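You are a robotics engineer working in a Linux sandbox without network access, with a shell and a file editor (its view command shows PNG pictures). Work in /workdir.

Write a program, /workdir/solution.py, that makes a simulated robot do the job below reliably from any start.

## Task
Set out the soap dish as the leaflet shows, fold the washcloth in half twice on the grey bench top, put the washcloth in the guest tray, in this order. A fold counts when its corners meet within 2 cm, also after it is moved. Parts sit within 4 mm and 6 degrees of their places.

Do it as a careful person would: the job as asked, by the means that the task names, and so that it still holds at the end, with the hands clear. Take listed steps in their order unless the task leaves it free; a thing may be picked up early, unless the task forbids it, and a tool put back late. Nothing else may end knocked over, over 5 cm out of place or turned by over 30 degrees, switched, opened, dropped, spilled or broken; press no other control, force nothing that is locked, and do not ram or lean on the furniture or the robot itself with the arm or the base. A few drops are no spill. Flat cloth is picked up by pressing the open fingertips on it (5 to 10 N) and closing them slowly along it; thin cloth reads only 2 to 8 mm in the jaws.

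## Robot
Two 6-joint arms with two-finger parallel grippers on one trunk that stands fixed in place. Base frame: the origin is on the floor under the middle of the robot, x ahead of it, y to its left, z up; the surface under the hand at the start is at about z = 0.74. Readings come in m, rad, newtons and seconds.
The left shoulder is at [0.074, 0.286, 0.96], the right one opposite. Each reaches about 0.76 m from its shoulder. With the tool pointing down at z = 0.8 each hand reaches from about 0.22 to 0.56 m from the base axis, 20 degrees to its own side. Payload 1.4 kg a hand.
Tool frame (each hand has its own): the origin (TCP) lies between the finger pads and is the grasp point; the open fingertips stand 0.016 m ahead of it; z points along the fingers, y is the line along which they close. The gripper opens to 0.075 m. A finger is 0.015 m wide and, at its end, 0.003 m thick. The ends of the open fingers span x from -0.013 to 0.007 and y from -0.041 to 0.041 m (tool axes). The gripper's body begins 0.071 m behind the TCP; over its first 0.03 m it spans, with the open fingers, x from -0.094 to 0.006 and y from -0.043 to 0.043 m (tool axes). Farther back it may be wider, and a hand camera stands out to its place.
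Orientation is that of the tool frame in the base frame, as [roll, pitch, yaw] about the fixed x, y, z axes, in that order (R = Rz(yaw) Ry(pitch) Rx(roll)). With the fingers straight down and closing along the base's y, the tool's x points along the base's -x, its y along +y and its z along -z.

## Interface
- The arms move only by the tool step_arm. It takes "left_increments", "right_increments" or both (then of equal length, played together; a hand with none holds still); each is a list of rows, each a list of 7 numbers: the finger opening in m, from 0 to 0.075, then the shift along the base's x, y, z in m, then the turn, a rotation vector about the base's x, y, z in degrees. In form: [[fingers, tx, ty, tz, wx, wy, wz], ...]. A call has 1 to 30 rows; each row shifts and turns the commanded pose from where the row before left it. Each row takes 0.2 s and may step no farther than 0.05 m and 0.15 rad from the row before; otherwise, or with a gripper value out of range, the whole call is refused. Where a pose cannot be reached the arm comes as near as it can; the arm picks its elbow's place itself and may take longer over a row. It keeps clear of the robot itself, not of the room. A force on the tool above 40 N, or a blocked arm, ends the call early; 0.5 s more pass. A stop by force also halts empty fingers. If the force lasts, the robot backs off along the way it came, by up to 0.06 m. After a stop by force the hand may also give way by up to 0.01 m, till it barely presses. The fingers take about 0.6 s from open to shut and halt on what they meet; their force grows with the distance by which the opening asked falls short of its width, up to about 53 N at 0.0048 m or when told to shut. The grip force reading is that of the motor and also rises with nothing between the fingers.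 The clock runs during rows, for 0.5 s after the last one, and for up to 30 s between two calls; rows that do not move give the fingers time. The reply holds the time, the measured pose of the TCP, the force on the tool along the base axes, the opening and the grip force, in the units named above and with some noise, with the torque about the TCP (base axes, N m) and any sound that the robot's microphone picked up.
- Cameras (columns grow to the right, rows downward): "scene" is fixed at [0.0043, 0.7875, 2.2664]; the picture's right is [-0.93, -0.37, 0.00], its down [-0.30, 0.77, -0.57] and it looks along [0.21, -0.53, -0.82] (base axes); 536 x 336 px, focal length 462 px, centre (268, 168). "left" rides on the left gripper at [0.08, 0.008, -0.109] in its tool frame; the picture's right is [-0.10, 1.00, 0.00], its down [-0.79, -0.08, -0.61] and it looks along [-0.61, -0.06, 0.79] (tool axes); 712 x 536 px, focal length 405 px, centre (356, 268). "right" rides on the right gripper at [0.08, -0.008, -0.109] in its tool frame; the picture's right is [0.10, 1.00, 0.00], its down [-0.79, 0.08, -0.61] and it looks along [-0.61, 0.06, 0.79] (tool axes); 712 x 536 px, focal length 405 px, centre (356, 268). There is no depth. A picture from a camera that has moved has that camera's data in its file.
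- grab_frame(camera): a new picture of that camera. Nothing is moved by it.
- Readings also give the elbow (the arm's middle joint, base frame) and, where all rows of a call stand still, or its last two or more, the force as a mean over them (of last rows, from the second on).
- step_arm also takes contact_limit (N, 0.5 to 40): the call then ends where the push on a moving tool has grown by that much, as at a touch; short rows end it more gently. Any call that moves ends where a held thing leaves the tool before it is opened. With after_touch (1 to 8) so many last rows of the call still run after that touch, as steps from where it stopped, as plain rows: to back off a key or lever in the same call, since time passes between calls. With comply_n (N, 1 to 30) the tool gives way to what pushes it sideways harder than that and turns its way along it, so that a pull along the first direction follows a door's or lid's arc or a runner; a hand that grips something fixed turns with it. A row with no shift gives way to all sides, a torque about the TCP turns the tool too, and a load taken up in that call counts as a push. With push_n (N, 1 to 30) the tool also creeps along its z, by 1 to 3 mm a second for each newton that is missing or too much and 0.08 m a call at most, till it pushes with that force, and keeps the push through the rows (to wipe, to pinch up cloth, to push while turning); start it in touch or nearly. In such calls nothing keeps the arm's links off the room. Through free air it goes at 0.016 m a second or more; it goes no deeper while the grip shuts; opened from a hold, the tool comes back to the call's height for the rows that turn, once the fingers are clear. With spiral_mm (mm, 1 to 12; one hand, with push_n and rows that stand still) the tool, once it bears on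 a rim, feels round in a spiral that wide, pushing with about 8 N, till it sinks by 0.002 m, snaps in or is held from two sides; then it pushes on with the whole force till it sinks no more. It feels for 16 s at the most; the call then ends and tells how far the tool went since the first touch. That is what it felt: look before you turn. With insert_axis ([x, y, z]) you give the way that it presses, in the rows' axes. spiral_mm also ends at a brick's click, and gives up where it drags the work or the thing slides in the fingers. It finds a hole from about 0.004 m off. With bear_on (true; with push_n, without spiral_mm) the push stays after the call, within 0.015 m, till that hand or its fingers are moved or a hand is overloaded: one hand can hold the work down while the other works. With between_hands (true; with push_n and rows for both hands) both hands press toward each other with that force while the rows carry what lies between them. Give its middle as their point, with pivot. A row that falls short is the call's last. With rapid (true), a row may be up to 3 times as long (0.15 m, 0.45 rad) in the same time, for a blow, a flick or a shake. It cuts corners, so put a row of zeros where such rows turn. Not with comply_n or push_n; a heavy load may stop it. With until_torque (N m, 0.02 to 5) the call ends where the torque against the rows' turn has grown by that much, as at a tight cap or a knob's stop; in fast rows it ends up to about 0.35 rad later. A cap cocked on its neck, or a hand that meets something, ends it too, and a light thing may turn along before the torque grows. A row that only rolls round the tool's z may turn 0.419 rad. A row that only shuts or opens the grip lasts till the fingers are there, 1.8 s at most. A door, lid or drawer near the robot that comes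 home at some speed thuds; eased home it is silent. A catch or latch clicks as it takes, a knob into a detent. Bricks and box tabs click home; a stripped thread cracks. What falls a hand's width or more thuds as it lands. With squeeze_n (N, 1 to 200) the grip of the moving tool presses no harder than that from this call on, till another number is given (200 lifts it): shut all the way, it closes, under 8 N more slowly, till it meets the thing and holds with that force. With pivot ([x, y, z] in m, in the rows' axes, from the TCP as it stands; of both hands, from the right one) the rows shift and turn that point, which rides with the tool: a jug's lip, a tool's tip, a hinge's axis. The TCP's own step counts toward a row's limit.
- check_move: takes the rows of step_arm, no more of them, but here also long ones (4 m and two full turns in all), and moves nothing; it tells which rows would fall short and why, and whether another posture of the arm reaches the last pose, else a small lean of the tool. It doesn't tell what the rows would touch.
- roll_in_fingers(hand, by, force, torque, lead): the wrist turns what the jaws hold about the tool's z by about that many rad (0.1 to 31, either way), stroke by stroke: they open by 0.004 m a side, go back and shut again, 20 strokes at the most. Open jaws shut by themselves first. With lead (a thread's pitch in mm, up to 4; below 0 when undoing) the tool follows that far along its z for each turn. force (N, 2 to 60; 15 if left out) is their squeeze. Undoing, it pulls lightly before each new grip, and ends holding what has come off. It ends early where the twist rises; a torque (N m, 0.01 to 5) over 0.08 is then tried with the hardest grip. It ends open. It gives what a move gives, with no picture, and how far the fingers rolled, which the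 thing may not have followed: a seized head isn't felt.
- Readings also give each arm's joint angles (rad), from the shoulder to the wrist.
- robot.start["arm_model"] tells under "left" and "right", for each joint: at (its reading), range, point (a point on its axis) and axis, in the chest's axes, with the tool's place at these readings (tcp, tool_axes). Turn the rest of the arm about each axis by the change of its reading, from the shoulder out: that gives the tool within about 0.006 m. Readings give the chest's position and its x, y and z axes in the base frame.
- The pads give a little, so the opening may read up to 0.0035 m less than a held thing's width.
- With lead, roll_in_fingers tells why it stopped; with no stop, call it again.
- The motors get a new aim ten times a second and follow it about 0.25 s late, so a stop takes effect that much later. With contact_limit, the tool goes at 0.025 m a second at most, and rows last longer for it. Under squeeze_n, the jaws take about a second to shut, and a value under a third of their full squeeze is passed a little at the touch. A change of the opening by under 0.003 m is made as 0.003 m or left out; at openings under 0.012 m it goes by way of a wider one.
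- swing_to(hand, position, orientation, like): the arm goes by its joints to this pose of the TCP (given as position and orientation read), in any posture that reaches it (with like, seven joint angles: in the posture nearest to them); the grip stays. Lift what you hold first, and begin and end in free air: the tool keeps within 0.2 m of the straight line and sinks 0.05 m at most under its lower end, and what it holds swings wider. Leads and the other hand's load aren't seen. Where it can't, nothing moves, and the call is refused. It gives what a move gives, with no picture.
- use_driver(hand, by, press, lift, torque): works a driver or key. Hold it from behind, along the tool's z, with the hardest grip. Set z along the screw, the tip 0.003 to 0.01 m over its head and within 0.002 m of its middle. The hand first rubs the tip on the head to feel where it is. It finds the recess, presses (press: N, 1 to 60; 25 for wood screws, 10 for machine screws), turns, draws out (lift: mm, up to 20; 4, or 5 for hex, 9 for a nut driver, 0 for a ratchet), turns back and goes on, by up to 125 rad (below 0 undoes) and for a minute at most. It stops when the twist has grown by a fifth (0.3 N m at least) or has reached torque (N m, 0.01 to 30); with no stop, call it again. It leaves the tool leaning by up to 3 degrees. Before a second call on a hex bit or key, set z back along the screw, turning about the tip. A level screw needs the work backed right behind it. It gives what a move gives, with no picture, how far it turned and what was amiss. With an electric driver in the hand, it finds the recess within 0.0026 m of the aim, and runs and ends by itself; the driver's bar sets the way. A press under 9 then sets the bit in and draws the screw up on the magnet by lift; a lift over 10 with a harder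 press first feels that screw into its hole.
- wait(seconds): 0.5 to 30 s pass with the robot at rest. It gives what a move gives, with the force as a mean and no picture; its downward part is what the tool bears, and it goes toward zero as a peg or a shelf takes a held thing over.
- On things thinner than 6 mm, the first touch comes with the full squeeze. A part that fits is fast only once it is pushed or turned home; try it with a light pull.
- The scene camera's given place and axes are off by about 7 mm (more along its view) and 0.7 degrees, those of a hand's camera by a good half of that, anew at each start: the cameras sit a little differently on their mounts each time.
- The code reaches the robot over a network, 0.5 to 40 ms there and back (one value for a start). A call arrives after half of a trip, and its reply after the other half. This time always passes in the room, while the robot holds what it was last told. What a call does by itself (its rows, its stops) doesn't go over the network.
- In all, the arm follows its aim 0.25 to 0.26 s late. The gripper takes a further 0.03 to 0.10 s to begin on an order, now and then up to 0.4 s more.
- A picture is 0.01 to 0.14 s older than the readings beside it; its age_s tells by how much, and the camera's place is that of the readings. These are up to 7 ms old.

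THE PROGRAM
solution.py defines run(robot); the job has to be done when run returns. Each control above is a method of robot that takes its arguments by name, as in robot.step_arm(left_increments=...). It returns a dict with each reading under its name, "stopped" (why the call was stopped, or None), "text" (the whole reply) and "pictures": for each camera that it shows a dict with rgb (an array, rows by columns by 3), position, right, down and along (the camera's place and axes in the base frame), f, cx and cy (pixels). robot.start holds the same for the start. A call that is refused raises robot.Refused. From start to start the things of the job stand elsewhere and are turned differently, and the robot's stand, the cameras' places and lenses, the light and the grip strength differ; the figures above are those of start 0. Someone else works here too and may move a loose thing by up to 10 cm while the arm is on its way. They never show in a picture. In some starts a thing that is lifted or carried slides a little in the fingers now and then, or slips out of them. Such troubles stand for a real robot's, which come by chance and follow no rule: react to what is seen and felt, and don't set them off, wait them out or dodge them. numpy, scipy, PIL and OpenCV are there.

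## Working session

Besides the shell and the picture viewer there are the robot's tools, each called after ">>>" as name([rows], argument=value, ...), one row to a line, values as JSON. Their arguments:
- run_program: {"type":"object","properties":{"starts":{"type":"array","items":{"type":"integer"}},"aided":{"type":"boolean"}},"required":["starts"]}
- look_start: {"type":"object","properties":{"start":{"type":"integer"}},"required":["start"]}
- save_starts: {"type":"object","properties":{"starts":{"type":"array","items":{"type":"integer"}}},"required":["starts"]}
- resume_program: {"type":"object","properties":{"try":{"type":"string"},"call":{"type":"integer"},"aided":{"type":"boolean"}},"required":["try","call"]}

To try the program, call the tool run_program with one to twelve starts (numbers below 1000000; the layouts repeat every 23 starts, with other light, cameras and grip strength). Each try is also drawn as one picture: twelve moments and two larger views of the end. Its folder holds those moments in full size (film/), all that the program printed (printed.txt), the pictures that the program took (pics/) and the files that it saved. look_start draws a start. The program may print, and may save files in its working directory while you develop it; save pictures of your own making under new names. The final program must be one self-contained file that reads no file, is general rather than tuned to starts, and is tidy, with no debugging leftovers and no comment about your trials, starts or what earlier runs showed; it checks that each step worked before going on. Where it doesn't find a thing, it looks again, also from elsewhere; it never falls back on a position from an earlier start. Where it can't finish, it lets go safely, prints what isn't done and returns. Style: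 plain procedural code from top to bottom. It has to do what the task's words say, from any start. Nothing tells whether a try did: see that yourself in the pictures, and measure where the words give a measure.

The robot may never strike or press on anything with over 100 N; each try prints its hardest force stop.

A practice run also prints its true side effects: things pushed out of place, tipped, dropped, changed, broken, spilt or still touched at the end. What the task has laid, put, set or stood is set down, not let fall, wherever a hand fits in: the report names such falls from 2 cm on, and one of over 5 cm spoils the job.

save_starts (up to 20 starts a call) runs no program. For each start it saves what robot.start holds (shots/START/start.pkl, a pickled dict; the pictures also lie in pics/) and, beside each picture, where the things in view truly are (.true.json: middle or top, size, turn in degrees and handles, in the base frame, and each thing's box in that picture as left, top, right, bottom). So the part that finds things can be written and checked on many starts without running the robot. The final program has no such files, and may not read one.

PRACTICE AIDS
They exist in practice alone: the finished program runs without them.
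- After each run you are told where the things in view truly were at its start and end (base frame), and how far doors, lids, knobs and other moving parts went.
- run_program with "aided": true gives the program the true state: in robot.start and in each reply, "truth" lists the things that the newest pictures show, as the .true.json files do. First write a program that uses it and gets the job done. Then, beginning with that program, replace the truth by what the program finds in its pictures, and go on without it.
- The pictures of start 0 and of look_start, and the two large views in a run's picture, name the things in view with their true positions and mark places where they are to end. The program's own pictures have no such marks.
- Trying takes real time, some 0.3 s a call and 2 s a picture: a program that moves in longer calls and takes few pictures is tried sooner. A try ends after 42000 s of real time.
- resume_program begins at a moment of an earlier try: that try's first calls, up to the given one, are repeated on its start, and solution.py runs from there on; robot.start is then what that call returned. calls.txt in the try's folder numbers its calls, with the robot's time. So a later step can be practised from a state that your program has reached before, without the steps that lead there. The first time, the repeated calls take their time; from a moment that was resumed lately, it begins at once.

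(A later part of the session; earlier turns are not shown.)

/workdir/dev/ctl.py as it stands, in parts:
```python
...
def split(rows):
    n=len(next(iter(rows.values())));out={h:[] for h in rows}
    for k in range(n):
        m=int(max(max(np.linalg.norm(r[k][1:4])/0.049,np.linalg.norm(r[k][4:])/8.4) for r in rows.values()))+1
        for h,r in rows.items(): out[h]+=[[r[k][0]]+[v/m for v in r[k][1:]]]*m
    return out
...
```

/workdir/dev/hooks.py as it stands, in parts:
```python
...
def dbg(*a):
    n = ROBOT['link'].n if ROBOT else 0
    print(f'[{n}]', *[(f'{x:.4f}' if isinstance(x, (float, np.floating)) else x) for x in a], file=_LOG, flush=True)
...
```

```bash
cd /workdir; grep -E "CHECKPOINT|pairs|corner |CLOTH (look 0|aside|hanging|draped)|BOX 0" runs/046_start158/dbg.txt | cut -c1-210 | tail -75
```

```text
[85] CHECKPOINT survey call 85 cpu 20.6868
[144] corner [1. 1. 0.] 0.1000 [-4.1433 -3.9292 20.1573]
[153] low corner 2.3623 [3.7469 4.3346]
[157] low corner 3.2595 [-0.8525 -0.6282]
[166] CHECKPOINT dish call 166 cpu 26.0421
[228] CHECKPOINT rest call 228 cpu 30.2595
[301] CHECKPOINT soap call 301 cpu 34.2014
[302] CHECKPOINT parts call 302 cpu 34.2049
[312] CLOTH look 0 [[371, -18, 3], [431, -115, 3], [242, -6, 4], [361, 119, 4]] d03 137 d12 218 d01 114 d23 173 d02 130 d13 244 open 0.3900 top 0.0490 w [0.0, 0.0] t 481.7000
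[312] BOX 0 (0.3475 -0.0063 0.7400 | 30.1) size [135. 214.] stray 24 gaps [18. 16. 19.  5.] corners [[343, -123], [451, -80], [358, 140], [238, 37]] 0.3984 
[312] pairs [(1.6, [0.362, 0.121], [0.243, -0.004], -1), (2.3, [0.362, 0.121], [0.433, -0.11], 1), (3.9, [0.243, -0.004], [0.433, -0.11], -1)]
[316] corner left (array([0.3625, 0.1185]), -116, 0.3) ('(0.3486 0.0996 0.7400 | 108.9)', -40)
[326] CLOTH aside [[375, -11, 3], [396, -145, 3], [244, -19, 6], [322, 151, 4]] d03 170 d12 197 d01 136 d23 187 d02 131 d13 305 open 0.4900 top 0.0440 w [0.0053, 0.0] t 510.5000
[329] corner right (array([ 0.2422, -0.013 ]), 68, 0.3) ('(0.2548 0.0068 0.7400 | -67.4)', 90)
[341] CLOTH hanging [[699, 82, 86], [554, -60, 34], [578, -53, 269], [580, 120, 272]] d03 224 d12 236 d01 210 d23 173 d02 258 d13 300 open 0.1800 top 0.2980 w [0.005, 0.0031] t 547.9000
[346] CLOTH draped [[521, 19, 11], [528, -85, 3], [286, -50, 1], [292, 125, 10]] d03 252 d12 245 d01 105 d23 175 d02 245 d13 316 open 0.6700 top 0.0250 w [0.005, 0.0031] t 557.3000
[362] CLOTH look 0 [[522, 19, 11], [528, -85, 3], [265, -62, 4], [263, 100, 11]] d03 271 d12 264 d01 104 d23 162 d02 270 d13 323 open 0.7200 top 0.0200 w [0.0, 0.0] t 590.8000
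[362] BOX 0 (0.4035 0.0282 0.7400 | -9.9) size [272. 198.] stray 22 gaps [ 2.  2. 13.  7.] corners [[262, -55], [504, -83], [572, 101], [276, 149]] 0.7398 
[362] pairs [(2.3, [0.561, 0.096], [0.529, -0.08], 1), (2.4, [0.264, -0.059], [0.529, -0.08], -1), (3.0, [0.286, 0.151], [0.264, -0.059], -1)]
[367] corner left (array([0.551 , 0.0951]), 215, 0.7) ('(0.5297 0.0852 0.7400 | 79.8)', -90)
[379] CLOTH aside [[539, 26, 25], [541, -76, 3], [267, -58, 4], [278, 102, 11]] d03 272 d12 275 d01 104 d23 161 d02 285 d13 318 open 0.7000 top 0.0290 w [0.0034, 0.0] t 623.4000
[382] corner right (array([ 0.5442, -0.0683]), 135, 0.8) ('(0.5250 -0.0548 0.7400 | -90.3)', 90)
[402] CLOTH hanging [[223, 66, 303], [241, -71, 277], [254, -81, 55], [168, 91, 45]] d03 265 d12 223 d01 141 d23 193 d02 290 d13 292 open 0.1300 top 0.3030 w [0.0031, 0.0077] t 666.3000
[405] CLOTH draped [[550, 65, 22], [542, -75, 3], [295, -80, 4], [281, 68, 11]] d03 269 d12 247 d01 142 d23 149 d02 294 d13 298 open 0.7300 top 0.0250 w [0.0031, 0.0077] t 673.9000
[418] CLOTH look 0 [[552, 61, 9], [561, -76, 3], [295, -80, 4], [281, 68, 11]] d03 271 d12 266 d01 137 d23 149 d02 293 d13 315 open 0.7600 top 0.0210 w [0.0, 0.0] t 705.3000
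[418] BOX 0 (0.4249 0.0294 0.7400 | 1.3) size [277. 208.] stray 4 gaps [1. 2. 4. 6.] corners [[295, -76], [563, -74], [563, 134], [278, 133]] 0.7776 
[418] pairs [(0.6, [0.283, 0.13], [0.295, -0.076], -1), (1.5, [0.295, -0.076], [0.561, -0.073], -1), (2.7, [0.566, 0.128], [0.561, -0.073], 1)]
[422] corner left (array([0.2814, 0.1227]), -45, 3.6) ('(0.3007 0.1093 0.7400 | 90.4)', -90)
[432] CLOTH aside [[551, 63, 9], [561, -76, 3], [294, -80, 4], [287, 59, 13]] d03 264 d12 267 d01 139 d23 139 d02 294 d13 306 open 0.7300 top 0.0280 w [0.0046, 0.0] t 735.4000
[435] corner right (array([ 0.294 , -0.0744]), 49, 0.2) ('(0.3123 -0.0597 0.7400 | -86.3)', 90)
[449] CLOTH hanging [[605, 46, 43], [573, -73, 26], [570, -69, 274], [548, 76, 270]] d03 236 d12 248 d01 124 d23 147 d02 260 d13 287 open 0.0900 top 0.2880 w [0.0041, 0.0024] t 773.5000
[452] CLOTH draped [[537, 54, 9], [540, -71, 3], [288, -69, 10], [267, 80, 4]] d03 271 d12 252 d01 125 d23 151 d02 278 d13 312 open 0.7100 top 0.0210 w [0.0041, 0.0024] t 781.5000
[465] CLOTH look 0 [[537, 54, 9], [540, -71, 3], [266, -70, 3], [263, 76, 6]] d03 275 d12 274 d01 125 d23 146 d02 298 d13 314 open 0.7400 top 0.0200 w [0.0, 0.0] t 813.1000
[465] BOX 0 (0.4052 0.0332 0.7400 | -1.8) size [279. 205.] stray 5 gaps [4. 0. 2. 5.] corners [[266, -71], [536, -68], [553, 129], [266, 143]] 0.7720 
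[465] pairs [(2.4, [0.269, 0.14], [0.265, -0.067], -1), (2.5, [0.555, 0.125], [0.54, -0.066], 1), (4.4, [0.555, 0.125], [0.269, 0.14], -1)]
[470] corner left (array([0.2684, 0.1344]), -50, 0.7) ('(0.2865 0.1195 0.7400 | 85.4)', -90)
[482] CLOTH aside [[536, 56, 9], [540, -71, 3], [265, -69, 3], [271, 68, 17]] d03 265 d12 275 d01 127 d23 138 d02 298 d13 303 open 0.7200 top 0.0330 w [0.0046, 0.0] t 841.6000
[485] corner right (array([ 0.2636, -0.064 ]), 43, 0.2) ('(0.2834 -0.0513 0.7400 | -92.4)', 90)
[502] CLOTH hanging [[592, 35, 42], [567, -77, 27], [572, -74, 272], [546, 80, 265]] d03 232 d12 245 d01 116 d23 156 d02 255 d13 286 open 0.1000 top 0.2900 w [0.0038, 0.0024] t 881.9000
[505] CLOTH draped [[536, 50, 9], [540, -69, 3], [288, -71, 8], [266, 88, 3]] d03 273 d12 252 d01 119 d23 161 d02 276 d13 316 open 0.7000 top 0.0270 w [0.0038, 0.0024] t 890.0000
[518] CLOTH look 0 [[536, 50, 9], [540, -69, 3], [266, -63, 3], [261, 83, 6]] d03 277 d12 274 d01 119 d23 146 d02 293 d13 318 open 0.7300 top 0.0200 w [0.0, 0.0] t 921.8000
[518] BOX 0 (0.4060 0.0337 0.7400 | -1.9) size [279. 201.] stray 7 gaps [6. 1. 1. 5.] corners [[266, -68], [539, -66], [552, 126], [267, 143]] 0.7589 
[518] pairs [(1.7, [0.266, -0.061], [0.54, -0.065], -1), (2.6, [0.272, 0.143], [0.266, -0.061], -1), (3.1, [0.555, 0.124], [0.54, -0.065], 1)]
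[522] corner left (array([ 0.267 , -0.0614]), 39, 0.8) ('(0.2820 -0.0464 0.7400 | 148.6)', -90)
[533] corner left (array([ 0.2634, -0.0711]), 40, 0.9) None
[545] CLOTH look 0 [[531, 45, 9], [533, -74, 3], [260, -70, 3], [255, 70, 7]] d03 277 d12 273 d01 119 d23 140 d02 294 d13 313 open 0.7300 top 0.0200 w [0.0, 0.0] t 972.0000
[545] BOX 0 (0.3992 0.0276 0.7400 | -1.2) size [278. 199.] stray 5 gaps [6. 2. 2. 4.] corners [[262, -75], [530, -68], [547, 122], [259, 132]] 0.7454 
[545] pairs [(2.8, [0.545, 0.121], [0.532, -0.069], 1), (4.9, [0.545, 0.121], [0.262, 0.129], -1), (5.9, [0.259, -0.067], [0.532, -0.069], -1)]
[549] corner left (array([0.5364, 0.123 ]), 225, 0.5) ('(0.5170 0.1096 0.7400 | 89.7)', -90)
[558] CLOTH aside [[534, 53, 40], [537, -71, 3], [263, -63, 3], [269, 85, 7]] d03 269 d12 274 d01 129 d23 148 d02 297 d13 310 open 0.7100 top 0.0400 w [0.0031, 0.0] t 1001.6000
[561] corner right (array([ 0.5388, -0.064 ]), 134, 0.1) ('(0.5198 -0.0502 0.7400 | -90.9)', 90)
[574] CLOTH hanging [[239, 59, 298], [241, -64, 271], [261, -70, 48], [181, 105, 36]] d03 272 d12 224 d01 126 d23 193 d02 282 d13 296 open 0.1300 top 0.3000 w [0.0031, 0.0026] t 1037.9000
[577] CLOTH draped [[554, 53, 26], [540, -64, 3], [289, -63, 3], [285, 91, 9]] d03 272 d12 251 d01 120 d23 154 d02 290 d13 298 open 0.7000 top 0.0300 w [0.0031, 0.0026] t 1045.5000
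[590] CLOTH look 0 [[558, 54, 9], [561, -65, 4], [290, -63, 3], [285, 91, 9]] d03 275 d12 271 d01 119 d23 154 d02 292 d13 317 open 0.7300 top 0.0230 w [0.0, 0.0] t 1081.6000
[590] BOX 0 (0.4255 0.0363 0.7400 | -1.0) size [271. 204.] stray 10 gaps [4. 9. 2. 8.] corners [[289, -63], [566, -68], [556, 125], [291, 151]] 0.7475 
[590] pairs [(1.0, [0.299, 0.15], [0.29, -0.059], -1), (4.2, [0.553, 0.131], [0.562, -0.06], 1), (5.1, [0.553, 0.131], [0.299, 0.15], -1)]
[595] corner left (array([0.2955, 0.143 ]), -52, 3.2) ('(0.3129 0.1272 0.7400 | 82.7)', -90)
[605] CLOTH aside [[553, 56, 9], [561, -65, 4], [285, -58, 3], [298, 86, 25]] d03 257 d12 276 d01 121 d23 146 d02 291 d13 304 open 0.7100 top 0.0330 w [0.006, 0.0] t 1112.7000
[608] corner right (array([ 0.285 , -0.0533]), 42, 0.5) ('(0.3051 -0.0410 0.7400 | -93.5)', 90)
[624] CLOTH hanging [[567, 35, 44], [569, -67, 19], [572, -71, 265], [552, 87, 274]] d03 236 d12 246 d01 105 d23 160 d02 245 d13 298 open 0.0800 top 0.2930 w [0.0043, 0.0024] t 1152.2000
[627] CLOTH draped [[530, 44, 9], [538, -65, 4], [287, -69, 9], [268, 90, 6]] d03 266 d12 251 d01 109 d23 160 d02 268 d13 311 open 0.6800 top 0.0240 w [0.0043, 0.0024] t 1160.2000
[640] CLOTH look 0 [[530, 44, 9], [538, -65, 4], [263, -61, 3], [259, 91, 8]] d03 275 d12 275 d01 109 d23 152 d02 287 d13 320 open 0.7300 top 0.0180 w [0.0, 0.0] t 1196.2000
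[640] BOX 0 (0.4025 0.0368 0.7400 | -2.1) size [279. 201.] stray 5 gaps [5. 3. 3. 5.] corners [[261, -63], [538, -64], [546, 125], [265, 149]] 0.7582 
[640] pairs [(1.4, [0.548, 0.127], [0.539, -0.061], 1), (2.6, [0.27, 0.149], [0.262, -0.058], -1), (3.7, [0.548, 0.127], [0.27, 0.149], -1)]
[644] corner left (array([0.5372, 0.1244]), 222, 2.8) ('(0.5173 0.1119 0.7400 | 87.1)', -90)
[653] CLOTH aside [[540, 58, 36], [545, -60, 4], [270, -56, 3], [272, 96, 8]] d03 272 d12 275 d01 122 d23 152 d02 295 d13 314 open 0.7100 top 0.0360 w [0.0036, 0.0] t 1221.5000
[656] corner right (array([ 0.5483, -0.0524]), 134, 0.2) ('(0.5294 -0.0385 0.7400 | -91.2)', 90)
[671] CLOTH hanging [[237, 68, 304], [240, -70, 274], [250, -73, 49], [185, 114, 47]] d03 266 d12 225 d01 141 d23 198 d02 292 d13 297 open 0.1200 top 0.3060 w [0.0036, 0.0024] t 1259.9000
[674] CLOTH draped [[547, 63, 30], [544, -74, 3], [294, -74, 3], [288, 123, 26]] d03 266 d12 250 d01 140 d23 198 d02 289 d13 324 open 0.7400 top 0.0350 w [0.0036, 0.0024] t 1267.3000
[687] CLOTH look 0 [[552, 57, 9], [566, -74, 4], [294, -74, 3], [288, 123, 26]] d03 273 d12 272 d01 132 d23 198 d02 289 d13 341 open 0.7700 top 0.0280 w [0.0, 0.0] t 1298.5000
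[687] BOX 0 (0.4280 0.0362 0.7400 | -0.7) size [272. 218.] stray 23 gaps [3. 9. 4. 6.] corners [[292, -73], [575, -72], [552, 125], [293, 165]] 0.8070 
[687] pairs [(0.2, [0.297, 0.161], [0.295, -0.071], -1), (2.8, [0.574, 0.124], [0.566, -0.07], 1), (6.3, [0.293, 0.118], [0.295, -0.071], -1)]
[691] corner left (array([0.2928, 0.1519]), -51, 1.6) ('(0.3105 0.1364 0.7400 | 83.9)', -90)
[699] CLOTH aside [[552, 57, 9], [566, -73, 4], [295, -74, 3], [314, 115, 35]] d03 246 d12 271 d01 131 d23 193 d02 289 d13 316 open 0.7600 top 0.0390 w [0.0038, 0.0] t 1326.5000
[702] corner right (array([ 0.2949, -0.0699]), 47, 0.1) ('(0.3136 -0.0556 0.7400 | -87.6)', 90)
```

```bash
cd /workdir; cat > dev/f10.py <<'EOF'
import sys,glob,re
for run in sys.argv[1:]:
  for d in sorted(glob.glob(f'/workdir/runs/{run}_start*')):
    out=[]; last=None; st=None
    for l in open(d+'/dbg.txt'):
        m=re.match(r'\[(\d+)\] BOX (\d) .*size \[\s*(\d+)\.\s+(\d+)\.\] stray (\d+) .* (\S+) $',l.rstrip('\n'))
        if m: out.append(f"{'B'+m[2]+':' if m[2]!='0' else ''}{float(m[6]):.2f}({m[3]}x{m[4]}/{m[5]})")
        if ' stretch ' in l: st=l.split()[2]
        if 'CLOTH draped' in l: out.append(f's{float(st)*2000:.0f}' if st else 'k'); st=None
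        if 'CHECKPOINT flat' in l: out.append('FLAT')
    s=' '.join(out); s=re.sub(r'FLAT k B1:\S+','FLAT',s); s=re.sub(r' B2:\S+','',s)
    print(d.split('/')[-1][-7:],s)
EOF
python3 dev/f10.py 041 042 043 044 045 046
```

```text
start70 0.44(211x164/32) s234 0.99(271x272/9) s260 1.04(276x279/5) FLAT
start72 0.44(213x161/34) s232 1.03(277x277/5) FLAT
start74 0.43(210x160/31) s226 1.03(276x276/6) FLAT k 0.33(122x188/25) s200 0.58(171x255/19) s332 0.57(474x153/18)
start76 0.44(211x163/30) s232 1.03(277x277/3) FLAT k 0.50(247x197/28)
start77 0.44(211x162/32) s233 1.02(276x275/4) FLAT s307 0.80(244x274/21) s236 1.04(277x278/4) FLAT
start79 0.44(214x161/30) s232 1.03(276x277/7) FLAT
start80 0.44(212x162/32) s230 1.01(273x275/5) FLAT
start83 0.39(140x201/25) k 0.93(261x262/17) s260 1.03(274x278/4) FLAT s260 1.02(272x278/13) s272 1.04(276x279/3) FLAT
start85 0.44(209x165/29) s235 1.03(278x275/7) FLAT k 0.34(110x221/31) s144 0.54(240x160/35)
start87 0.48(204x182/35) s231 1.01(274x273/9) s260 1.04(276x280/5) FLAT k 0.51(139x274/18)
start89 0.40(135x217/24) k 0.76(265x211/20) s236 1.05(279x279/5) FLAT
start90 
tart101 0.44(214x162/36) s222 1.00(274x269/6) FLAT k 0.53(242x153/27) s236 0.59(184x239/29)
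tart104 0.44(209x160/25) s227 1.03(276x277/6) FLAT k 0.36(205x141/20) s219 0.66(227x223/28) s260 1.02(274x277/5) FLAT
tart105 0.39(197x154/15) s239 1.04(278x278/7) FLAT k 0.35(200x131/16) s257 0.46(154x212/16)
tart107 0.44(211x164/31) s231 1.04(278x278/4) FLAT k 0.40(118x241/32) s234 0.52(164x224/20)
tart109 0.40(215x147/15) s224 1.04(278x276/4) FLAT k 0.53(140x279/11) s260 0.59(156x288/20)
tart111 0.44(213x161/29) s234 1.02(275x275/5) FLAT
tart114 0.45(213x166/32) s226 1.04(278x277/4) FLAT k 0.38(143x241/22) k 0.42(149x199/39)
start90 0.41(194x171/43) s231 1.04(277x277/4) FLAT k 0.52(296x127/40) s206 0.44(222x176/65)
start92 0.45(213x166/32) s234 1.04(277x280/5) FLAT k 0.52(139x276/8) s272 1.03(275x277/7) FLAT
start94 0.44(214x161/33) s227 1.03(276x276/5) FLAT k 0.51(142x255/20) s260 0.54(140x287/11)
start96 
start98 0.45(212x158/25) s210 1.00(275x271/6) FLAT k 0.33(189x133/23) k 0.32(134x183/20) 0.34(137x195/20)
tart115 0.45(215x164/32) s234 1.04(278x278/3) FLAT
tart116 0.45(214x165/29) s244 0.44(242x128/33) s224 1.01(269x276/16)
tart117 0.44(214x163/33) s224 1.04(278x277/3) FLAT
tart118 0.43(210x161/32) s235 0.99(270x272/15) s260 1.04(276x278/3) FLAT
tart120 0.43(210x161/32) k 0.49(281x160/56) s248 1.00(269x276/7) FLAT
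tart121 0.45(214x160/27) k 1.00(275x271/4) FLAT
tart122 0.43(208x163/31) s235 1.03(278x276/6) FLAT s260 1.02(275x275/4) FLAT
tart123 0.44(211x162/29) s234 1.03(278x274/4) FLAT
tart124 0.44(212x159/28) s226 0.98(271x268/8) FLAT
tart125 0.44(215x161/32) s234 1.04(277x279/5) FLAT
tart126 
start96 0.46(162x207/27) s244 0.39(212x164/26) s248 1.03(275x278/5) FLAT
tart127 0.43(208x158/25) s226 1.02(274x275/9) s248 1.01(273x276/4) FLAT
tart128 0.39(202x151/13) s234 1.04(277x278/3) FLAT
tart129 0.40(140x201/25) s216 0.95(269x267/13) s260 0.39(278x98/36) s170 0.42(144x251/29) s332 0.77(220x285/21) s272 1.02(273x277/5) FLAT
tart130 0.45(215x165/28) k 0.99(270x272/6) s260 1.04(275x281/5) FLAT
tart131 0.43(205x162/30) 0.52(178x224/26) 0.52(179x225/27) s224 0.52(189x210/35) s233 1.00(277x267/4) s248 1.01(276x272/4) FLAT
tart132 0.41(214x151/16) s217 1.02(275x274/3) FLAT
tart133 0.49(209x180/30) s233 1.00(274x270/8) s260 1.04(276x280/5) FLAT
tart134 0.45(211x164/30) s235 1.04(277x278/3) FLAT
tart135 0.34(532x350/145) 0.25(161x125/10) 0.27(160x134/12) 0.47(426x472/34) 0.46(524x567/35) 0.41(192x207/18) k 0.43(135x295/11) 0.43(54x219/158) 0.42(138x271/12) 0.43(138x271/13) 0.43(139x270/13) 0.43(43x204/154) k 0.17(5965x6029/87) FLAT
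tart136 0.42(187x187/44) s237 1.05(280x278/4) FLAT
tart137 0.44(212x163/34) s234 1.04(277x279/3) FLAT
tart138 0.45(216x164/33) k 1.02(275x274/4) FLAT
tart139 0.46(216x167/34) s246 1.02(276x275/5) FLAT
tart140 FLAT
tart141 0.45(215x163/30) s237 1.04(276x279/4) FLAT
tart142 0.46(161x209/27) s236 0.51(252x167/36) s313 0.78(221x278/18) s260 1.04(276x280/3) FLAT
tart143 0.43(208x160/29) s237 1.02(275x274/3) FLAT
tart144 0.45(214x161/23) s198 1.00(274x271/4) FLAT s260 0.51(162x247/29) s272 0.99(268x273/17) s260 1.02(274x277/6) FLAT
tart145 0.43(209x162/32) s231 1.01(274x274/6) FLAT
tart146 0.44(210x164/31) s232 0.27(250x85/41) s210 0.80(229x254/19) s296 0.81(222x274/19) s248 1.03(275x277/4) FLAT
tart147 0.45(213x163/30) s215 1.00(277x269/5) s260 1.03(278x276/4) FLAT
tart148 0.44(209x164/30) s226 1.00(273x273/7) FLAT
tart149 0.43(213x160/41) s233 1.03(275x278/4) FLAT
tart150 0.44(205x161/25) s236 1.04(277x278/4) FLAT
tart134 0.48(221x161/18) s250 1.00(270x275/5) FLAT s332 0.54(179x238/42) s248 1.00(270x273/8) FLAT s272 0.51(144x267/19) s272 0.58(165x258/26)
tart135 0.40(136x215/27) 0.53(157x265/20) s296 0.65(190x257/21) s210 0.95(269x262/20) s260 1.04(275x279/4) FLAT k 0.41(238x133/36)
tart140 0.44(213x161/32) k 0.93(266x259/18) s260 1.02(273x277/5) FLAT k 0.41(234x135/17) s248 1.03(276x276/3) FLAT
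tart143 0.44(210x161/30) s226 1.02(274x275/5) FLAT k 0.45(242x129/28) s264 0.68(188x276/24) s260 1.02(275x275/3) FLAT
tart151 0.38(197x148/16) s235 1.03(276x276/4) FLAT k 0.50(156x261/19) s296 0.79(214x269/20) s242 1.04(275x280/5) FLAT s272
tart152 0.38(138x196/26) s200 0.93(267x263/19) s260 1.02(273x277/3) FLAT s260 1.02(272x277/3) FLAT k 0.44(280x113/17)
tart153 0.44(212x161/25) k 0.97(268x269/10) s248 1.02(273x278/4) FLAT k 0.41(253x127/26) s292 0.79(237x266/24)
tart154 0.44(208x164/30) s222 1.01(275x272/5) FLAT k 0.45(263x132/23) s296 1.04(278x277/5) FLAT
tart155 0.41(219x145/14) s218 1.02(275x275/5) FLAT k 0.21(120x141/17) k 0.40(269x105/42)
tart156 0.51(175x230/23) s233 1.01(276x273/4) FLAT s260 0.53(170x249/36) s260 1.03(275x278/4) FLAT k 0.40(242x124/19) s197 0.72(260x200/25)
tart157 0.45(212x164/31) k 0.92(261x258/21) s248 1.03(275x278/3) FLAT s272 1.04(277x279/5) FLAT s272 0.53(145x264/21) s272 1.01(271x278/6) FLAT
tart158 0.40(135x214/24) k 0.74(272x198/22) s194 0.78(277x208/4) s197 0.77(279x205/5) s200 0.76(279x201/7) 0.75(278x199/5) k 0.75(271x204/10) s187 0.76(279x201/5) s190 0.81(272x218/23)
```

```bash
cd /workdir; for r in 042 043 044 045 046; do d=$(ls -d runs/${r}_* | head -1); echo "== $r"; sed -n '/^def fold_second/,/^def fold_again/p' $d/solution.py | grep -E "end (\+|=)"; grep -h SUMMARY runs/${r}_*/dbg.txt | grep -oE "Q[0-9]+ .*" | cut -c1-170; done; grep -h "end grip " runs/046_*/dbg.txt runs/045_*/dbg.txt | tr '\n' ';'; for d in runs/046_*; do echo $d $(grep -h "end grip " $d/dbg.txt); done
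```

```text
== 042
    start, end = (corners[far] + 0.05 * unit(corners[near] - corners[far]) for far, near in ((2, 3), (1, 0)))
Q8 t t l S21 k s time up wall 100
Q12 t l S28 k s s F269 time up wall 100
Q13 t l S35 k s s time up wall 101
Q14 t l S26 k s s time up wall 100
Q16 t l d S39 k s time up wall 100
Q29 t l S19 wall 75
Q11 t l S19 k s time up wall 100
Q13 t l S16 k s s time up wall 100
Q13 t l S27 k s F268 H7 time up wall 100
Q19 t l d S41 k s time up wall 100
Q31 t l S47 k s s time up wall 100
== 043
    end = last + (start - first) @ ahead * ahead - (start - first) @ way * way + 0.002 * (ahead - way)
Q17 s10,x2,i-5=17 t l time up wall 86
Q28 s12,x10,i10=28 t time up wall 84
Q21 s9,x8,i2=21 t t time up wall 85
== 044
    end = last + (start - first) @ ahead * ahead - (start - first) @ way * way + 0.002 * (ahead - way)
Q14 ~13 s6,x-0,i8=14 t l S29 T76 s18,x-2,i10=29 ~13 lies True wall 108
Q15 ~15 s2,x8,i2=15 t t l S21 T64 s10,x7,i6=21 ~21 lies False wall 98
Q24 time up wall 135
Q23 ~20 s6,x11,i-3=23 t l S30 T64 s11,x18,i-2=30 ~19 lies False wall 107
Q16 ~12 s9,x0,i9=16 t t l time up wall 136
Q26 ~30 s7,x7,i-5=26 t l S41 T64 s21,x17,i-5=41 ~10 lies False wall 93
Q9 ~10 s0,x-3,i-2=9 t l S17 T76 s2,x-5,i-5=17 ~6 lies True wall 102
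Q15 ~13 s6,x-6,i1=15 t t t t S17 T64 s6,x-7,i2=17 wall 115
Q21 ~13 s-0,x14,i4=21 t l S23 T64 s8,x14,i7=23 ~16 lies False wall 99
Q18 ~17 s7,x8,i-2=18 t l S30 T76 s16,x9,i2=30 ~19 lies False wall 92
Q13 ~13 s3,x7,i4=13 t l S21 T64 s8,x10,i11=21 ~17 lies True wall 93
== 045
    end = last + (start - first) @ ahead * ahead - (start - first) @ way * way
    end += 0.007 * way - 0.005 * ahead   # the upper layers creep back and outwards as they are laid down and carried
Q16 ~14 s-2,x8,i4=16 t l S23 B s11,x11,i4=23 ~25 size [136. 145.] lies True True wall 70
Q27 ~15 s-16,x-5,i1=27 t l S19 B s-3,x-6,i2=19 ~21 size [139. 145.] lies True True wall 69
Q24 ~11 s-2,x-4,i-19=24 t l S22 A s2,x-1,i-17=22 ~22 size [143. 142.] lies True True wall 100
Q36 ~15 s-24,x-6,i13=36 t l S29 B s-11,x-6,i14=29 ~28 size [141. 139.] lies True True wall 77
Q23 ~15 s-4,x2,i-12=23 t l S26 A s3,x5,i-13=26 ~27 size [140. 143.] lies True True wall 104
Q27 ~30 s-11,x-5,i-2=27 t l S24 B s-0,x-8,i1=24 ~25 size [145. 141.] lies True True wall 71
Q17 ~19 s-10,x-8,i4=17 t l S14 A s1,x-4,i3=14 ~13 size [139. 141.] lies True True wall 109
Q23 ~8 s-12,x6,i12=23 t l S26 B s-7,x6,i14=26 ~7 size [140. 143.] lies False True wall 82
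Q22 ~22 s-2,x-2,i16=22 t l S25 A s1,x-6,i14=25 ~31 size [139. 147.] lies True True wall 72
Q26 ~11 s-4,x6,i-9=26 t l S27 B s0,x9,i-8=27 ~26 size [137. 143.] lies True True wall 68
Q25 ~27 s-10,x-6,i12=25 t l S25 A s2,x-10,i15=25 ~25 size [139. 144.] lies True True wall 73
== 046
    end = last + (start - first) @ ahead * ahead - (start - first) @ way * way
    end += 0.006 * way - 0.005 * ahead   # the upper layers creep back and outwards as they are laid down and carried
Q15 s-8,x-8,i2,d9 ~16 t l S15 s5,x-1,i2,d14 s[2,-1,0]-1/0 ~16 OK | k time up wall 125
Q28 s-20,x-6,i4,d11 ~10 t l S17 s-9,x-3,i5,d14 s[0,0,0]-1/0 ~15 OK | k s F270 time up wall 125
Q15 s-9,x-8,i0,d6 ~15 t l d S17 s4,x-10,i-3,d12 s[-2,2,0]1/0 ~17 OK | k s s F271 H10 ~12 time up wall 125
Q22 s-14,x3,i-5,d13 ~19 t l S17 s-0,x4,i-2,d17 s[0,-2,0]1/0 ~18 OK | k s s F271 H16 ~19 s time up wall 125
Q13 s-1,x-10,i2,d9 ~14 t l S24 s10,x-12,i3,d15 s[1,-2,0]-2/0 ~21 no | k time up wall 125
Q18 s-10,x0,i0,d12 ~14 t t l S27 s9,x1,i-2,d26 s[2,1,0]1/0 ~23 no | k s time up wall 126
Q12 s-2,x-5,i2,d12 ~12 t l S18 s5,x-6,i2,d16 s[4,1,0]0/0 ~18 OK | k s F268 H5 ~7 time up wall 125
Q14 s-7,x-4,i0,d11 ~12 t t l S17 s7,x1,i1,d17 s[2,0,0]0/0 ~19 OK | k k time up wall 125
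Q21 s-9,x-4,i3,d16 ~24 k s time up wall 125
[651] end grip 70.0000 15.0000;[628] end grip 55.0000 10.0000;[517] end grip 62.0000 25.0000;[865] end grip 62.0000 25.0000;[459] end grip 70.0000 10.0000;[638] end grip 55.0000 10.0000;[516] end grip 70.0000 10.0000;[610] end grip 55.0000 10.0000;[888] end grip 55.0000 10.0000;[729] end grip 70.0000 10.0000;[632] end grip 55.0000 10.0000;[524] end grip 55.0000 10.0000;[474] end grip 55.0000 10.0000;[652] end grip 55.0000 10.0000;[623] end grip 55.0000 20.0000;[724] end grip 55.0000 10.0000;[508] end grip 55.0000 10.0000;[701] end grip 55.0000 10.0000;[555] end grip 55.0000 20.0000;[430] end grip 55.0000 10.0000;[472] end grip 55.0000 10.0000;[517] end grip 55.0000 10.0000;runs/046_start134
runs/046_start135 [651] end grip 70.0000 15.0000
runs/046_start140 [628] end grip 55.0000 10.0000
runs/046_start143 [517] end grip 62.0000 25.0000 [865] end grip 62.0000 25.0000
runs/046_start151 [459] end grip 70.0000 10.0000
runs/046_start152 [638] end grip 55.0000 10.0000
runs/046_start153 [516] end grip 70.0000 10.0000
runs/046_start154 [610] end grip 55.0000 10.0000 [888] end grip 55.0000 10.0000
runs/046_start155 [729] end grip 70.0000 10.0000
runs/046_start156 [632] end grip 55.0000 10.0000
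runs/046_start157
runs/046_start158
```

```bash
cd /workdir; for s in 140 143 135 151 152 153 154 155 156; do echo == $s; grep -E "CORNERS|overhang|end grip |\] mid|end down|layers|far corner" runs/046_start$s/dbg.txt | cut -c1-200 | grep -vE "apart|propped|left shut"; done
```

```text
== 140
[608] overhang -0.1076 0.2980
[620] overhang 0.0215 0.2980
[624] far corner -1 [0.4753 0.0338] [ 3.9076 -0.1588] 
[628] far corner 1 [0.4836 0.3194] [1.1973 0.975 ] 
[628] end grip 55.0000 10.0000
[642] mid [0.9878 0.5768 0.3941] [0.4849 0.3203 0.74  ] [0.4792 0.0339 0.74  ] [0.436 0.302 0.74 ] [0.4259 0.0479 0.74  ]  
[645] end down [-2.2785  3.8549  5.2902]  
[660] CORNERS quarter x [0,6,-2,-5] y [8,12,-15,-4] z [3,9,10,23] xy 28 top 44 w 0.0 0.0
[692] layers left 0.0083  
[706] CORNERS right shut x [-2,7,-1,-4] y [6,8,-13,-1] z [14,19,37,35] xy 22 top 49 w 0.0079 0.0086
[706] layers right 0.0086  
[713] CORNERS hanging x [0,8,-5,-4] y [-2,0,-3,6] z [210,216,243,233] xy 13 top 243 w 0.04 0.0083
[719] CORNERS laid x [-2,4,-1,-1] y [0,0,-6,5] z [33,37,69,62] xy 11 top 69 w 0.04 0.0083
[730] CORNERS stowed x [-3,5,-1,-2] y [6,3,-11,3] z [8,14,30,33] xy 17 top 35 w 0.04 0.0
== 143
[498] overhang -0.1279 0.3980
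[509] overhang 0.0197 0.3980
[513] far corner -1 [0.4757 0.1321] [ 1.8231 -0.7808] 
[517] far corner 1 [0.4837 0.4162] [0.2191 4.2183] 
[517] end grip 62.0000 25.0000
[531] mid [-0.2253  0.354   0.8979] [0.484  0.4204 0.74  ] [0.4776 0.1328 0.74  ] [0.4336 0.4009 0.74  ] [0.4228 0.1482 0.74  ]  
[534] end down [2.2943 1.7435 4.2442]  
[557] CORNERS quarter x [5,4,-3,-5] y [5,3,-8,-2] z [3,9,17,26] xy 15 top 30 w 0.0 0.0
[591] layers left 0.0072  
[604] CORNERS right shut x [11,-1,-3,-9] y [6,-1,-6,2] z [17,32,38,39] xy 20 top 44 w 0.0072 0.0091
[604] layers right 0.0091  
[611] CORNERS hanging x [15,0,-4,-10] y [0,-1,-3,4] z [215,227,234,230] xy 25 top 234 w 0.0403 0.0091
[618] CORNERS laid x [10,0,-3,-6] y [-5,1,-2,6] z [38,58,63,62] xy 19 top 65 w 0.0403 0.0089
[647] CORNERS stowed x [10,0,-3,-7] y [3,-7,-4,8] z [8,13,22,30] xy 17 top 33 w 0.0403 0.0
[846] overhang -0.1238 0.3980
[857] overhang 0.0192 0.3980
[861] far corner -1 [0.4715 0.1325] [ 3.1355 -1.876 ] 
[865] far corner 1 [0.4805 0.4174] [0.1403 4.5672] 
[865] end grip 62.0000 25.0000
== 135
[630] overhang -0.1348 0.3060
[643] overhang 0.0246 0.3060
[647] far corner -1 [0.4702 0.0458] [ 2.8966 -0.7788] 
[651] far corner 1 [0.476  0.3295] [-1.0793  1.2209] 
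[651] end grip 70.0000 15.0000
[664] mid [ 1.2114 -0.5977  1.2015] [0.4749 0.3308 0.74  ] [0.4731 0.0465 0.74  ] [0.4193 0.3103 0.74  ] [0.4132 0.0632 0.74  ]  
[667] end down [-5.2141  6.9051  2.2737]  
[682] CORNERS quarter x [3,5,-4,-5] y [5,3,-8,1] z [3,9,15,26] xy 15 top 32 w 0.0 0.0
[714] layers left 0.0089  
[731] CORNERS right shut x [-4,4,3,-2] y [3,-3,-5,4] z [16,23,34,34] xy 11 top 42 w 0.0089 0.0086
[731] layers right 0.0086  
[738] CORNERS hanging x [-2,4,1,-3] y [-5,-4,0,8] z [215,227,236,229] xy 13 top 236 w 0.04 0.0084
[745] CORNERS laid x [-4,3,-1,1] y [-2,-3,-1,6] z [40,49,58,57] xy 9 top 61 w 0.04 0.0084
[756] CORNERS stowed x [-1,2,0,-1] y [0,-5,-5,9] z [8,14,22,30] xy 15 top 34 w 0.04 0.0
== 151
[440] overhang -0.0922 0.2580
[451] overhang 0.0173 0.2580
[455] far corner -1 [ 0.4699 -0.0097] [3.0518 0.8737] 
[459] far corner 1 [0.4741 0.2741] [1.8587 1.1755] 
[459] end grip 70.0000 10.0000
[471] mid [-0.5226 -1.151   1.1825] [0.476  0.2752 0.74  ] [ 0.473  -0.0106  0.74  ] [0.4264 0.2598 0.74  ] [0.4188 0.0004 0.74  ]  
[474] end down [1.4018 3.7656 6.3387]  
[489] CORNERS quarter x [-1,-2,-3,6] y [6,8,-14,-1] z [3,9,12,24] xy 22 top 33 w 0.0 0.0
[519] layers left 0.0073  
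[535] CORNERS right shut x [-1,0,0,1] y [3,5,-10,2] z [16,21,35,35] xy 15 top 37 w 0.0073 0.0084
[535] layers right 0.0084  
[542] CORNERS hanging x [2,1,-2,-1] y [-4,0,-3,6] z [208,213,234,226] xy 10 top 234 w 0.0402 0.0084
[547] CORNERS laid x [-2,0,1,1] y [-1,2,-6,5] z [33,39,58,54] xy 11 top 59 w 0.0402 0.0084
[558] CORNERS stowed x [-2,-2,0,4] y [1,-1,-8,8] z [8,14,22,29] xy 17 top 39 w 0.0402 0.0
== 152
[618] overhang -0.1205 0.3060
[630] overhang 0.0207 0.3060
[634] far corner -1 [0.4692 0.0452] [3.0847 0.0848] 
[638] far corner 1 [0.4693 0.3274] [-0.9152  1.0847] 
[638] end grip 55.0000 10.0000
[650] mid [0.1943 0.8513 0.7103] [0.4684 0.3285 0.74  ] [0.4723 0.0451 0.74  ] [0.4144 0.308  0.74  ] [0.4136 0.0603 0.74  ]  
[653] end down [-2.8475  8.147   5.8959]  
[676] CORNERS quarter x [4,6,-5,-6] y [0,1,-5,4] z [3,9,16,26] xy 13 top 32 w 0.0 0.0
[706] layers left 0.0081  
[723] CORNERS right shut x [6,10,-5,-11] y [-1,-2,-4,5] z [18,25,35,35] xy 21 top 41 w 0.0078 0.0086
[723] layers right 0.0086  
[730] CORNERS hanging x [6,10,-5,-11] y [-6,-2,0,8] z [221,228,235,229] xy 23 top 235 w 0.04 0.0086
[737] CORNERS laid x [4,9,-2,-10] y [-7,-3,1,9] z [41,48,59,52] xy 23 top 59 w 0.04 0.0086
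[748] CORNERS stowed x [4,7,-4,-8] y [-3,-7,-2,12] z [8,16,22,29] xy 24 top 34 w 0.04 0.0
== 153
[499] overhang -0.0881 0.2560
[508] overhang 0.0234 0.2560
[512] far corner -1 [ 0.469  -0.0054] [2.2495 1.0044] 
[516] far corner 1 [0.4707 0.2795] [-0.945  -0.9449] 
[516] end grip 70.0000 10.0000
[528] mid [ 0.2592 -0.2035 -0.1824] [0.4698 0.2785 0.74  ] [ 0.4712 -0.0064  0.74  ] [0.4187 0.2613 0.74  ] [0.4153 0.0053 0.74  ]  
[531] end down [0.7216 6.0218 7.5926]  
[546] CORNERS quarter x [-2,2,-1,2] y [3,7,-11,1] z [3,9,14,23] xy 18 top 34 w 0.0 0.0
[577] layers left 0.0070  
[594] CORNERS right shut x [23,25,23,-70] y [-22,-20,-30,70] z [17,23,39,27] xy 136 top 46 w 0.007 0.0069
[594] layers right 0.0069  
[635] layers left 0.0072  
[652] CORNERS right shut x [0,3,-3,0] y [-4,-3,-8,16] z [15,21,42,35] xy 24 top 42 w 0.007 0.0085
[652] layers right 0.0085  
[659] CORNERS hanging x [-2,2,-3,3] y [-16,-11,6,21] z [217,219,235,214] xy 38 top 235 w 0.04 0.0085
[667] CORNERS laid x [-2,2,-2,2] y [-9,-6,2,13] z [31,36,57,40] xy 23 top 57 w 0.04 0.0085
[678] CORNERS stowed x [-2,1,-3,4] y [-6,-3,-9,17] z [8,15,21,26] xy 27 top 36 w 0.04 0.0
== 154
[592] overhang -0.0827 0.3480
[602] overhang 0.0239 0.3480
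[606] far corner -1 [0.4741 0.0873] [2.866  1.1857] 
[610] far corner 1 [0.4775 0.3704] [-0.8141  1.1857] 
[610] end grip 55.0000 10.0000
[622] mid [0.2211 0.7032 0.9738] [0.4767 0.3716 0.74  ] [0.477 0.086 0.74 ] [0.4298 0.3555 0.74  ] [0.4255 0.0977 0.74  ]  
[625] end down [-2.6789  5.0974  3.7169]  
[640] CORNERS quarter x [1,4,-2,-3] y [0,1,-7,5] z [3,8,17,26] xy 12 top 29 w 0.0 0.0
[670] layers left 0.0075  
[686] CORNERS right shut x [2,5,-2,-5] y [0,-1,-5,5] z [18,25,36,32] xy 12 top 45 w 0.0075 0.0085
[686] layers right 0.0085  
[693] CORNERS hanging x [4,5,-3,-6] y [-5,-2,1,6] z [211,219,227,219] xy 15 top 227 w 0.0394 0.0085
[699] CORNERS laid x [2,6,-2,-5] y [-3,-3,0,6] z [41,49,59,53] xy 14 top 62 w 0.0394 0.0084
[710] CORNERS stowed x [2,4,-2,-4] y [0,-6,-5,11] z [8,13,22,30] xy 18 top 31 w 0.0394 0.0
[870] overhang -0.0889 0.3480
[880] overhang 0.0229 0.3480
[884] far corner -1 [0.4761 0.086 ] [2.8653 0.9447] 
[888] far corner 1 [0.4833 0.3688] [-0.8131  2.1187] 
[888] end grip 55.0000 10.0000
[903] mid [-0.0389  0.7398  1.4096] [0.4825 0.3709 0.74  ] [0.4789 0.085  0.74  ] [0.4256 0.3483 0.74  ] [0.4176 0.1036 0.74  ]  
[906] end down [-2.7938  5.8526  4.1844]  
== 155
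[711] overhang -0.0850 0.2540
[721] overhang 0.0222 0.2540
[725] far corner -1 [ 0.4719 -0.0099] [ 0.9482 -0.9302] 
[729] far corner 1 [0.4701 0.2763] [ 0.0697 -0.9303] 
[729] end grip 70.0000 10.0000
[742] mid [ 1.5801 -0.5762  0.3712] [0.4701 0.2754 0.74  ] [ 0.4729 -0.0089  0.74  ] [0.4226 0.2578 0.74  ] [0.4205 0.0032 0.74  ]  
[745] end down [-1.5192  6.7418  4.5116]  
[760] CORNERS quarter x [1,2,-2,-2] y [3,4,-9,2] z [3,8,17,24] xy 14 top 59 w 0.0 0.0
[792] layers left 0.0035  
[832] layers left 0.0051  
[849] CORNERS right shut x [0,4,-1,-2] y [-2,-1,-5,9] z [12,17,38,36] xy 14 top 43 w 0.0051 0.0086
[849] layers right 0.0086  
[856] CORNERS hanging x [-2,2,1,-2] y [-14,-11,8,18] z [220,222,238,231] xy 32 top 238 w 0.0398 0.0086
[863] CORNERS laid x [-2,1,1,-1] y [-7,-7,0,14] z [34,41,59,54] xy 21 top 63 w 0.0398 0.0082
[874] CORNERS stowed x [-3,2,-1,2] y [-2,-5,-5,12] z [8,13,22,28] xy 17 top 32 w 0.0398 0.0
== 156
[613] overhang -0.1019 0.3040
[623] overhang 0.0243 0.3040
[628] far corner -1 [0.4716 0.046 ] [1.0869 3.0748] 
[632] far corner 1 [0.4732 0.3298] [0.024  0.0869] 
[632] end grip 55.0000 10.0000
[646] mid [-0.6468  0.5801  0.245 ] [0.4732 0.3299 0.74  ] [0.4727 0.043  0.74  ] [0.4243 0.3116 0.74  ] [0.4186 0.0545 0.74  ]  
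[649] end down [-0.5923  6.8942  5.1214]  
[672] CORNERS quarter x [-3,6,-4,-1] y [3,7,-12,4] z [3,9,13,27] xy 21 top 32 w 0.0 0.0
```

```bash
cd /workdir; cat > dev/f11.py <<'EOF'
import sys,glob,re,ast,numpy as np
rows=[]
for run in sys.argv[1:]:
  for d in sorted(glob.glob(f'/workdir/runs/{run}_start*')):
    last=None; box=None
    for l in open(d+'/dbg.txt'):
        if '] mid [' in l:
            v=[np.array(x.split(),float)*1000 for x in re.findall(r'\[([^\[\]]*)\]',l)[1:]]; last=v[2]; first=v[1]
        if 'BOX 2' in l and last is not None and 'corners' in l:
            box=np.array(ast.literal_eval(re.search(r'corners (\[\[.*?\]\])',l)[1])); size=np.array(re.search(r'size \[(.*?)\]',l)[1].split(),float); rest=re.search(r'stray.*\]',l.split('corners')[0])[0]
        if 'CORNERS quarter' in l and last is not None and box is not None:
            x,y,z=(np.array(ast.literal_eval(t)) for t in re.findall(r'[xyz] (\[.*?\])',l)); xy=int(re.search(r'xy (\d+)',l)[1])
            over=max(y[0],y[1])-min(y[2],y[3])
            print(d.split('/')[-1],f'Q{xy:3d} over {over:3d} | last-box y {last[1]-box[1,1]:5.1f} (mid {last[1]-box[:2,1].mean():5.1f}) x {box[1,0]-last[0]:5.1f} size {size} len {np.linalg.norm((first-last)[:2]):.0f} farside {box[2,1]-box[1,1]} {rest}  x{x.tolist()} y{y.tolist()}')
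            rows.append((over,last[1]-box[1,1],size[1],box[2,1]-box[1,1])); last=None
r=np.array(rows); print(np.corrcoef(r.T)[0])
for k in (1,2,3):
    p=np.polyfit(r[:,k],r[:,0],1); print(p,np.std(np.polyval(p,r[:,k])-r[:,0]))
EOF
python3 dev/f11.py 044 045 046
```

```text
044_start127 Q 14 over  -2 | last-box y  -1.2 (mid  -2.7) x  -4.1 size [142. 137.] len 284 farside 135 stray 4 gaps [6. 3. 6. 5.]  x[-4, 5, 3, -3] y[-2, -4, 0, 7]
044_start128 Q 15 over   7 | last-box y   1.9 (mid  -5.1) x   5.4 size [150. 140.] len 289 farside 146 stray 4 gaps [1. 5. 4. 6.]  x[-5, -2, 4, 4] y[-4, 1, -6, 8]
044_start129 Q 24 over   5 | last-box y   0.9 (mid  -2.6) x  11.4 size [150. 134.] len 288 farside 137 stray 4 gaps [4. 6. 5. 6.]  x[3, -14, 9, 4] y[4, -6, 2, -1]
044_start130 Q 23 over   4 | last-box y  -4.1 (mid  -3.6) x  14.8 size [154. 138.] len 287 farside 138 stray 11 gaps [ 6. 12.  4.  4.]  x[-7, -5, 1, 9] y[-6, -1, -5, 11]
044_start131 Q 16 over  -4 | last-box y   1.9 (mid   0.9) x  -8.6 size [143. 135.] len 283 farside 132 stray 4 gaps [6. 3. 5. 4.]  x[-5, 5, 4, -4] y[-5, -4, 0, 9]
044_start132 Q 26 over   0 | last-box y  -4.8 (mid  -6.8) x  -4.0 size [142. 140.] len 292 farside 146 stray 8 gaps [3. 9. 6. 5.]  x[7, -14, 9, -2] y[3, -10, 3, 4]
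044_start133 Q  9 over   6 | last-box y -12.2 (mid  -7.2) x  -4.7 size [144. 136.] len 287 farside 132 stray 10 gaps [ 7.  0. 12.  3.]  x[6, -3, 1, -3] y[2, -3, -4, 4]
044_start134 Q 15 over  -1 | last-box y   3.4 (mid   1.9) x  -5.0 size [141. 142.] len 285 farside 141 stray 12 gaps [2. 4. 4. 1.]  x[6, 0, 1, -7] y[-1, -5, 0, 7]
044_start136 Q 21 over  10 | last-box y   3.6 (mid   1.1) x   4.5 size [148. 145.] len 288 farside 141 stray 10 gaps [7. 5. 1. 8.]  x[-12, -2, 6, 7] y[-2, 3, -7, 7]
044_start137 Q 18 over   0 | last-box y   2.4 (mid  -0.6) x  10.2 size [150. 137.] len 285 farside 142 stray 7 gaps [ 0. 11.  3.  2.]  x[-5, -4, 1, 7] y[-4, -3, -3, 10]
044_start138 Q 13 over   4 | last-box y   6.0 (mid  -2.0) x   0.0 size [145. 139.] len 283 farside 144 stray 5 gaps [1. 3. 7. 4.]  x[-7, -1, 5, 3] y[-2, -1, -5, 8]
045_start139 Q 16 over   9 | last-box y  10.3 (mid   5.8) x   3.2 size [149. 142.] len 283 farside 147 stray 6 gaps [6. 5. 5. 4.]  x[-8, -1, 5, 3] y[1, 0, -8, 6]
045_start141 Q 27 over  25 | last-box y  17.7 (mid   5.7) x  -5.2 size [142. 140.] len 285 farside 150 stray 5 gaps [1. 7. 4. 3.]  x[0, 5, -4, -1] y[5, 10, -15, -1]
045_start142 Q 24 over   8 | last-box y   3.4 (mid  -0.1) x   2.0 size [146. 141.] len 291 farside 142 stray 7 gaps [6. 9. 2. 5.]  x[13, -10, -10, 5] y[5, -3, -3, 1]
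045_start143 Q 36 over  31 | last-box y   5.2 (mid   7.2) x -10.5 size [137. 141.] len 277 farside 135 stray 7 gaps [9. 2. 0. 4.]  x[-6, 11, 1, -8] y[5, 18, -11, -13]
045_start144 Q 23 over  10 | last-box y  -2.3 (mid  -3.8) x  -2.1 size [147. 138.] len 290 farside 141 stray 5 gaps [3. 6. 6. 3.]  x[10, -12, 0, 3] y[6, -2, -4, -1]
045_start145 Q 27 over  17 | last-box y  -4.5 (mid   0.0) x  -4.5 size [142. 135.] len 284 farside 129 stray 9 gaps [7. 3. 5. 2.]  x[-5, 10, -12, 7] y[6, 6, -11, 1]
045_start146 Q 17 over  15 | last-box y   8.2 (mid   1.7) x -11.6 size [139. 139.] len 283 farside 141 stray 5 gaps [1. 5. 6. 4.]  x[2, 7, -2, -6] y[5, 5, -10, 1]
045_start147 Q 23 over  19 | last-box y   1.2 (mid  -1.3) x  -5.5 size [144. 138.] len 295 farside 141 stray 7 gaps [10.  3.  4.  2.]  x[-13, 7, 5, 1] y[1, 12, -5, -7]
045_start148 Q 22 over  10 | last-box y  -4.6 (mid  -5.6) x  -6.6 size [139. 140.] len 293 farside 141 stray 5 gaps [3. 5. 3. 3.]  x[-8, 9, 7, -9] y[-6, 8, -2, -1]
045_start149 Q 26 over  10 | last-box y   6.6 (mid  -1.4) x  -4.2 size [143. 139.] len 292 farside 140 stray 4 gaps [2. 5. 3. 2.]  x[9, -15, 6, 0] y[8, -3, -2, -2]
045_start150 Q 25 over  17 | last-box y  -3.4 (mid  -5.9) x  -9.2 size [136. 139.] len 293 farside 138 stray 4 gaps [1. 3. 2. 1.]  x[-5, 11, 0, -7] y[-2, 11, -5, -6]
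046_start135 Q 15 over  13 | last-box y   5.5 (mid   1.0) x  -9.1 size [140. 139.] len 284 farside 140 stray 5 gaps [3. 5. 4. 4.]  x[3, 5, -4, -5] y[5, 3, -8, 1]
046_start140 Q 28 over  27 | last-box y  19.9 (mid   7.9) x  -4.2 size [138. 141.] len 286 farside 153 stray 6 gaps [4. 8. 8. 9.]  x[0, 6, -2, -5] y[8, 12, -15, -4]
046_start143 Q 15 over  13 | last-box y  -1.2 (mid  -4.7) x  -3.6 size [140. 136.] len 288 farside 137 stray 3 gaps [1. 4. 2. 2.]  x[5, 4, -3, -5] y[5, 3, -8, -2]
046_start151 Q 22 over  22 | last-box y  15.4 (mid   8.9) x   4.0 size [152. 143.] len 286 farside 148 stray 9 gaps [ 8. 10.  6.  2.]  x[-1, -2, -3, 6] y[6, 8, -14, -1]
046_start152 Q 13 over   6 | last-box y   3.1 (mid  -1.4) x  -9.3 size [140. 137.] len 283 farside 140 stray 3 gaps [1. 3. 5. 2.]  x[4, 6, -5, -6] y[0, 1, -5, 4]
046_start153 Q 18 over  18 | last-box y  11.6 (mid   5.6) x   2.8 size [147. 136.] len 285 farside 142 stray 7 gaps [5. 9. 5. 2.]  x[-2, 2, -1, 2] y[3, 7, -11, 1]
046_start154 Q 12 over   8 | last-box y   7.0 (mid   2.5) x  -8.0 size [142. 139.] len 286 farside 140 stray 4 gaps [0. 2. 4. 4.]  x[1, 4, -2, -3] y[0, 1, -7, 5]
046_start155 Q 14 over  13 | last-box y   7.1 (mid   0.1) x   1.1 size [146. 138.] len 284 farside 143 stray 4 gaps [1. 4. 4. 4.]  x[1, 2, -2, -2] y[3, 4, -9, 2]
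046_start156 Q 21 over  19 | last-box y  10.0 (mid   1.0) x  -3.7 size [141. 140.] len 287 farside 148 stray 8 gaps [ 1. 10.  3.  8.]  x[-3, 6, -4, -1] y[3, 7, -12, 4]
[1.         0.52651994 0.27415287 0.31065584]
[0.64957333 8.54673035] 7.252343568652102
[   0.95426195 -121.55301455] 8.203697369263264
[  0.5040277  -60.11616352] 8.108465343994835
```

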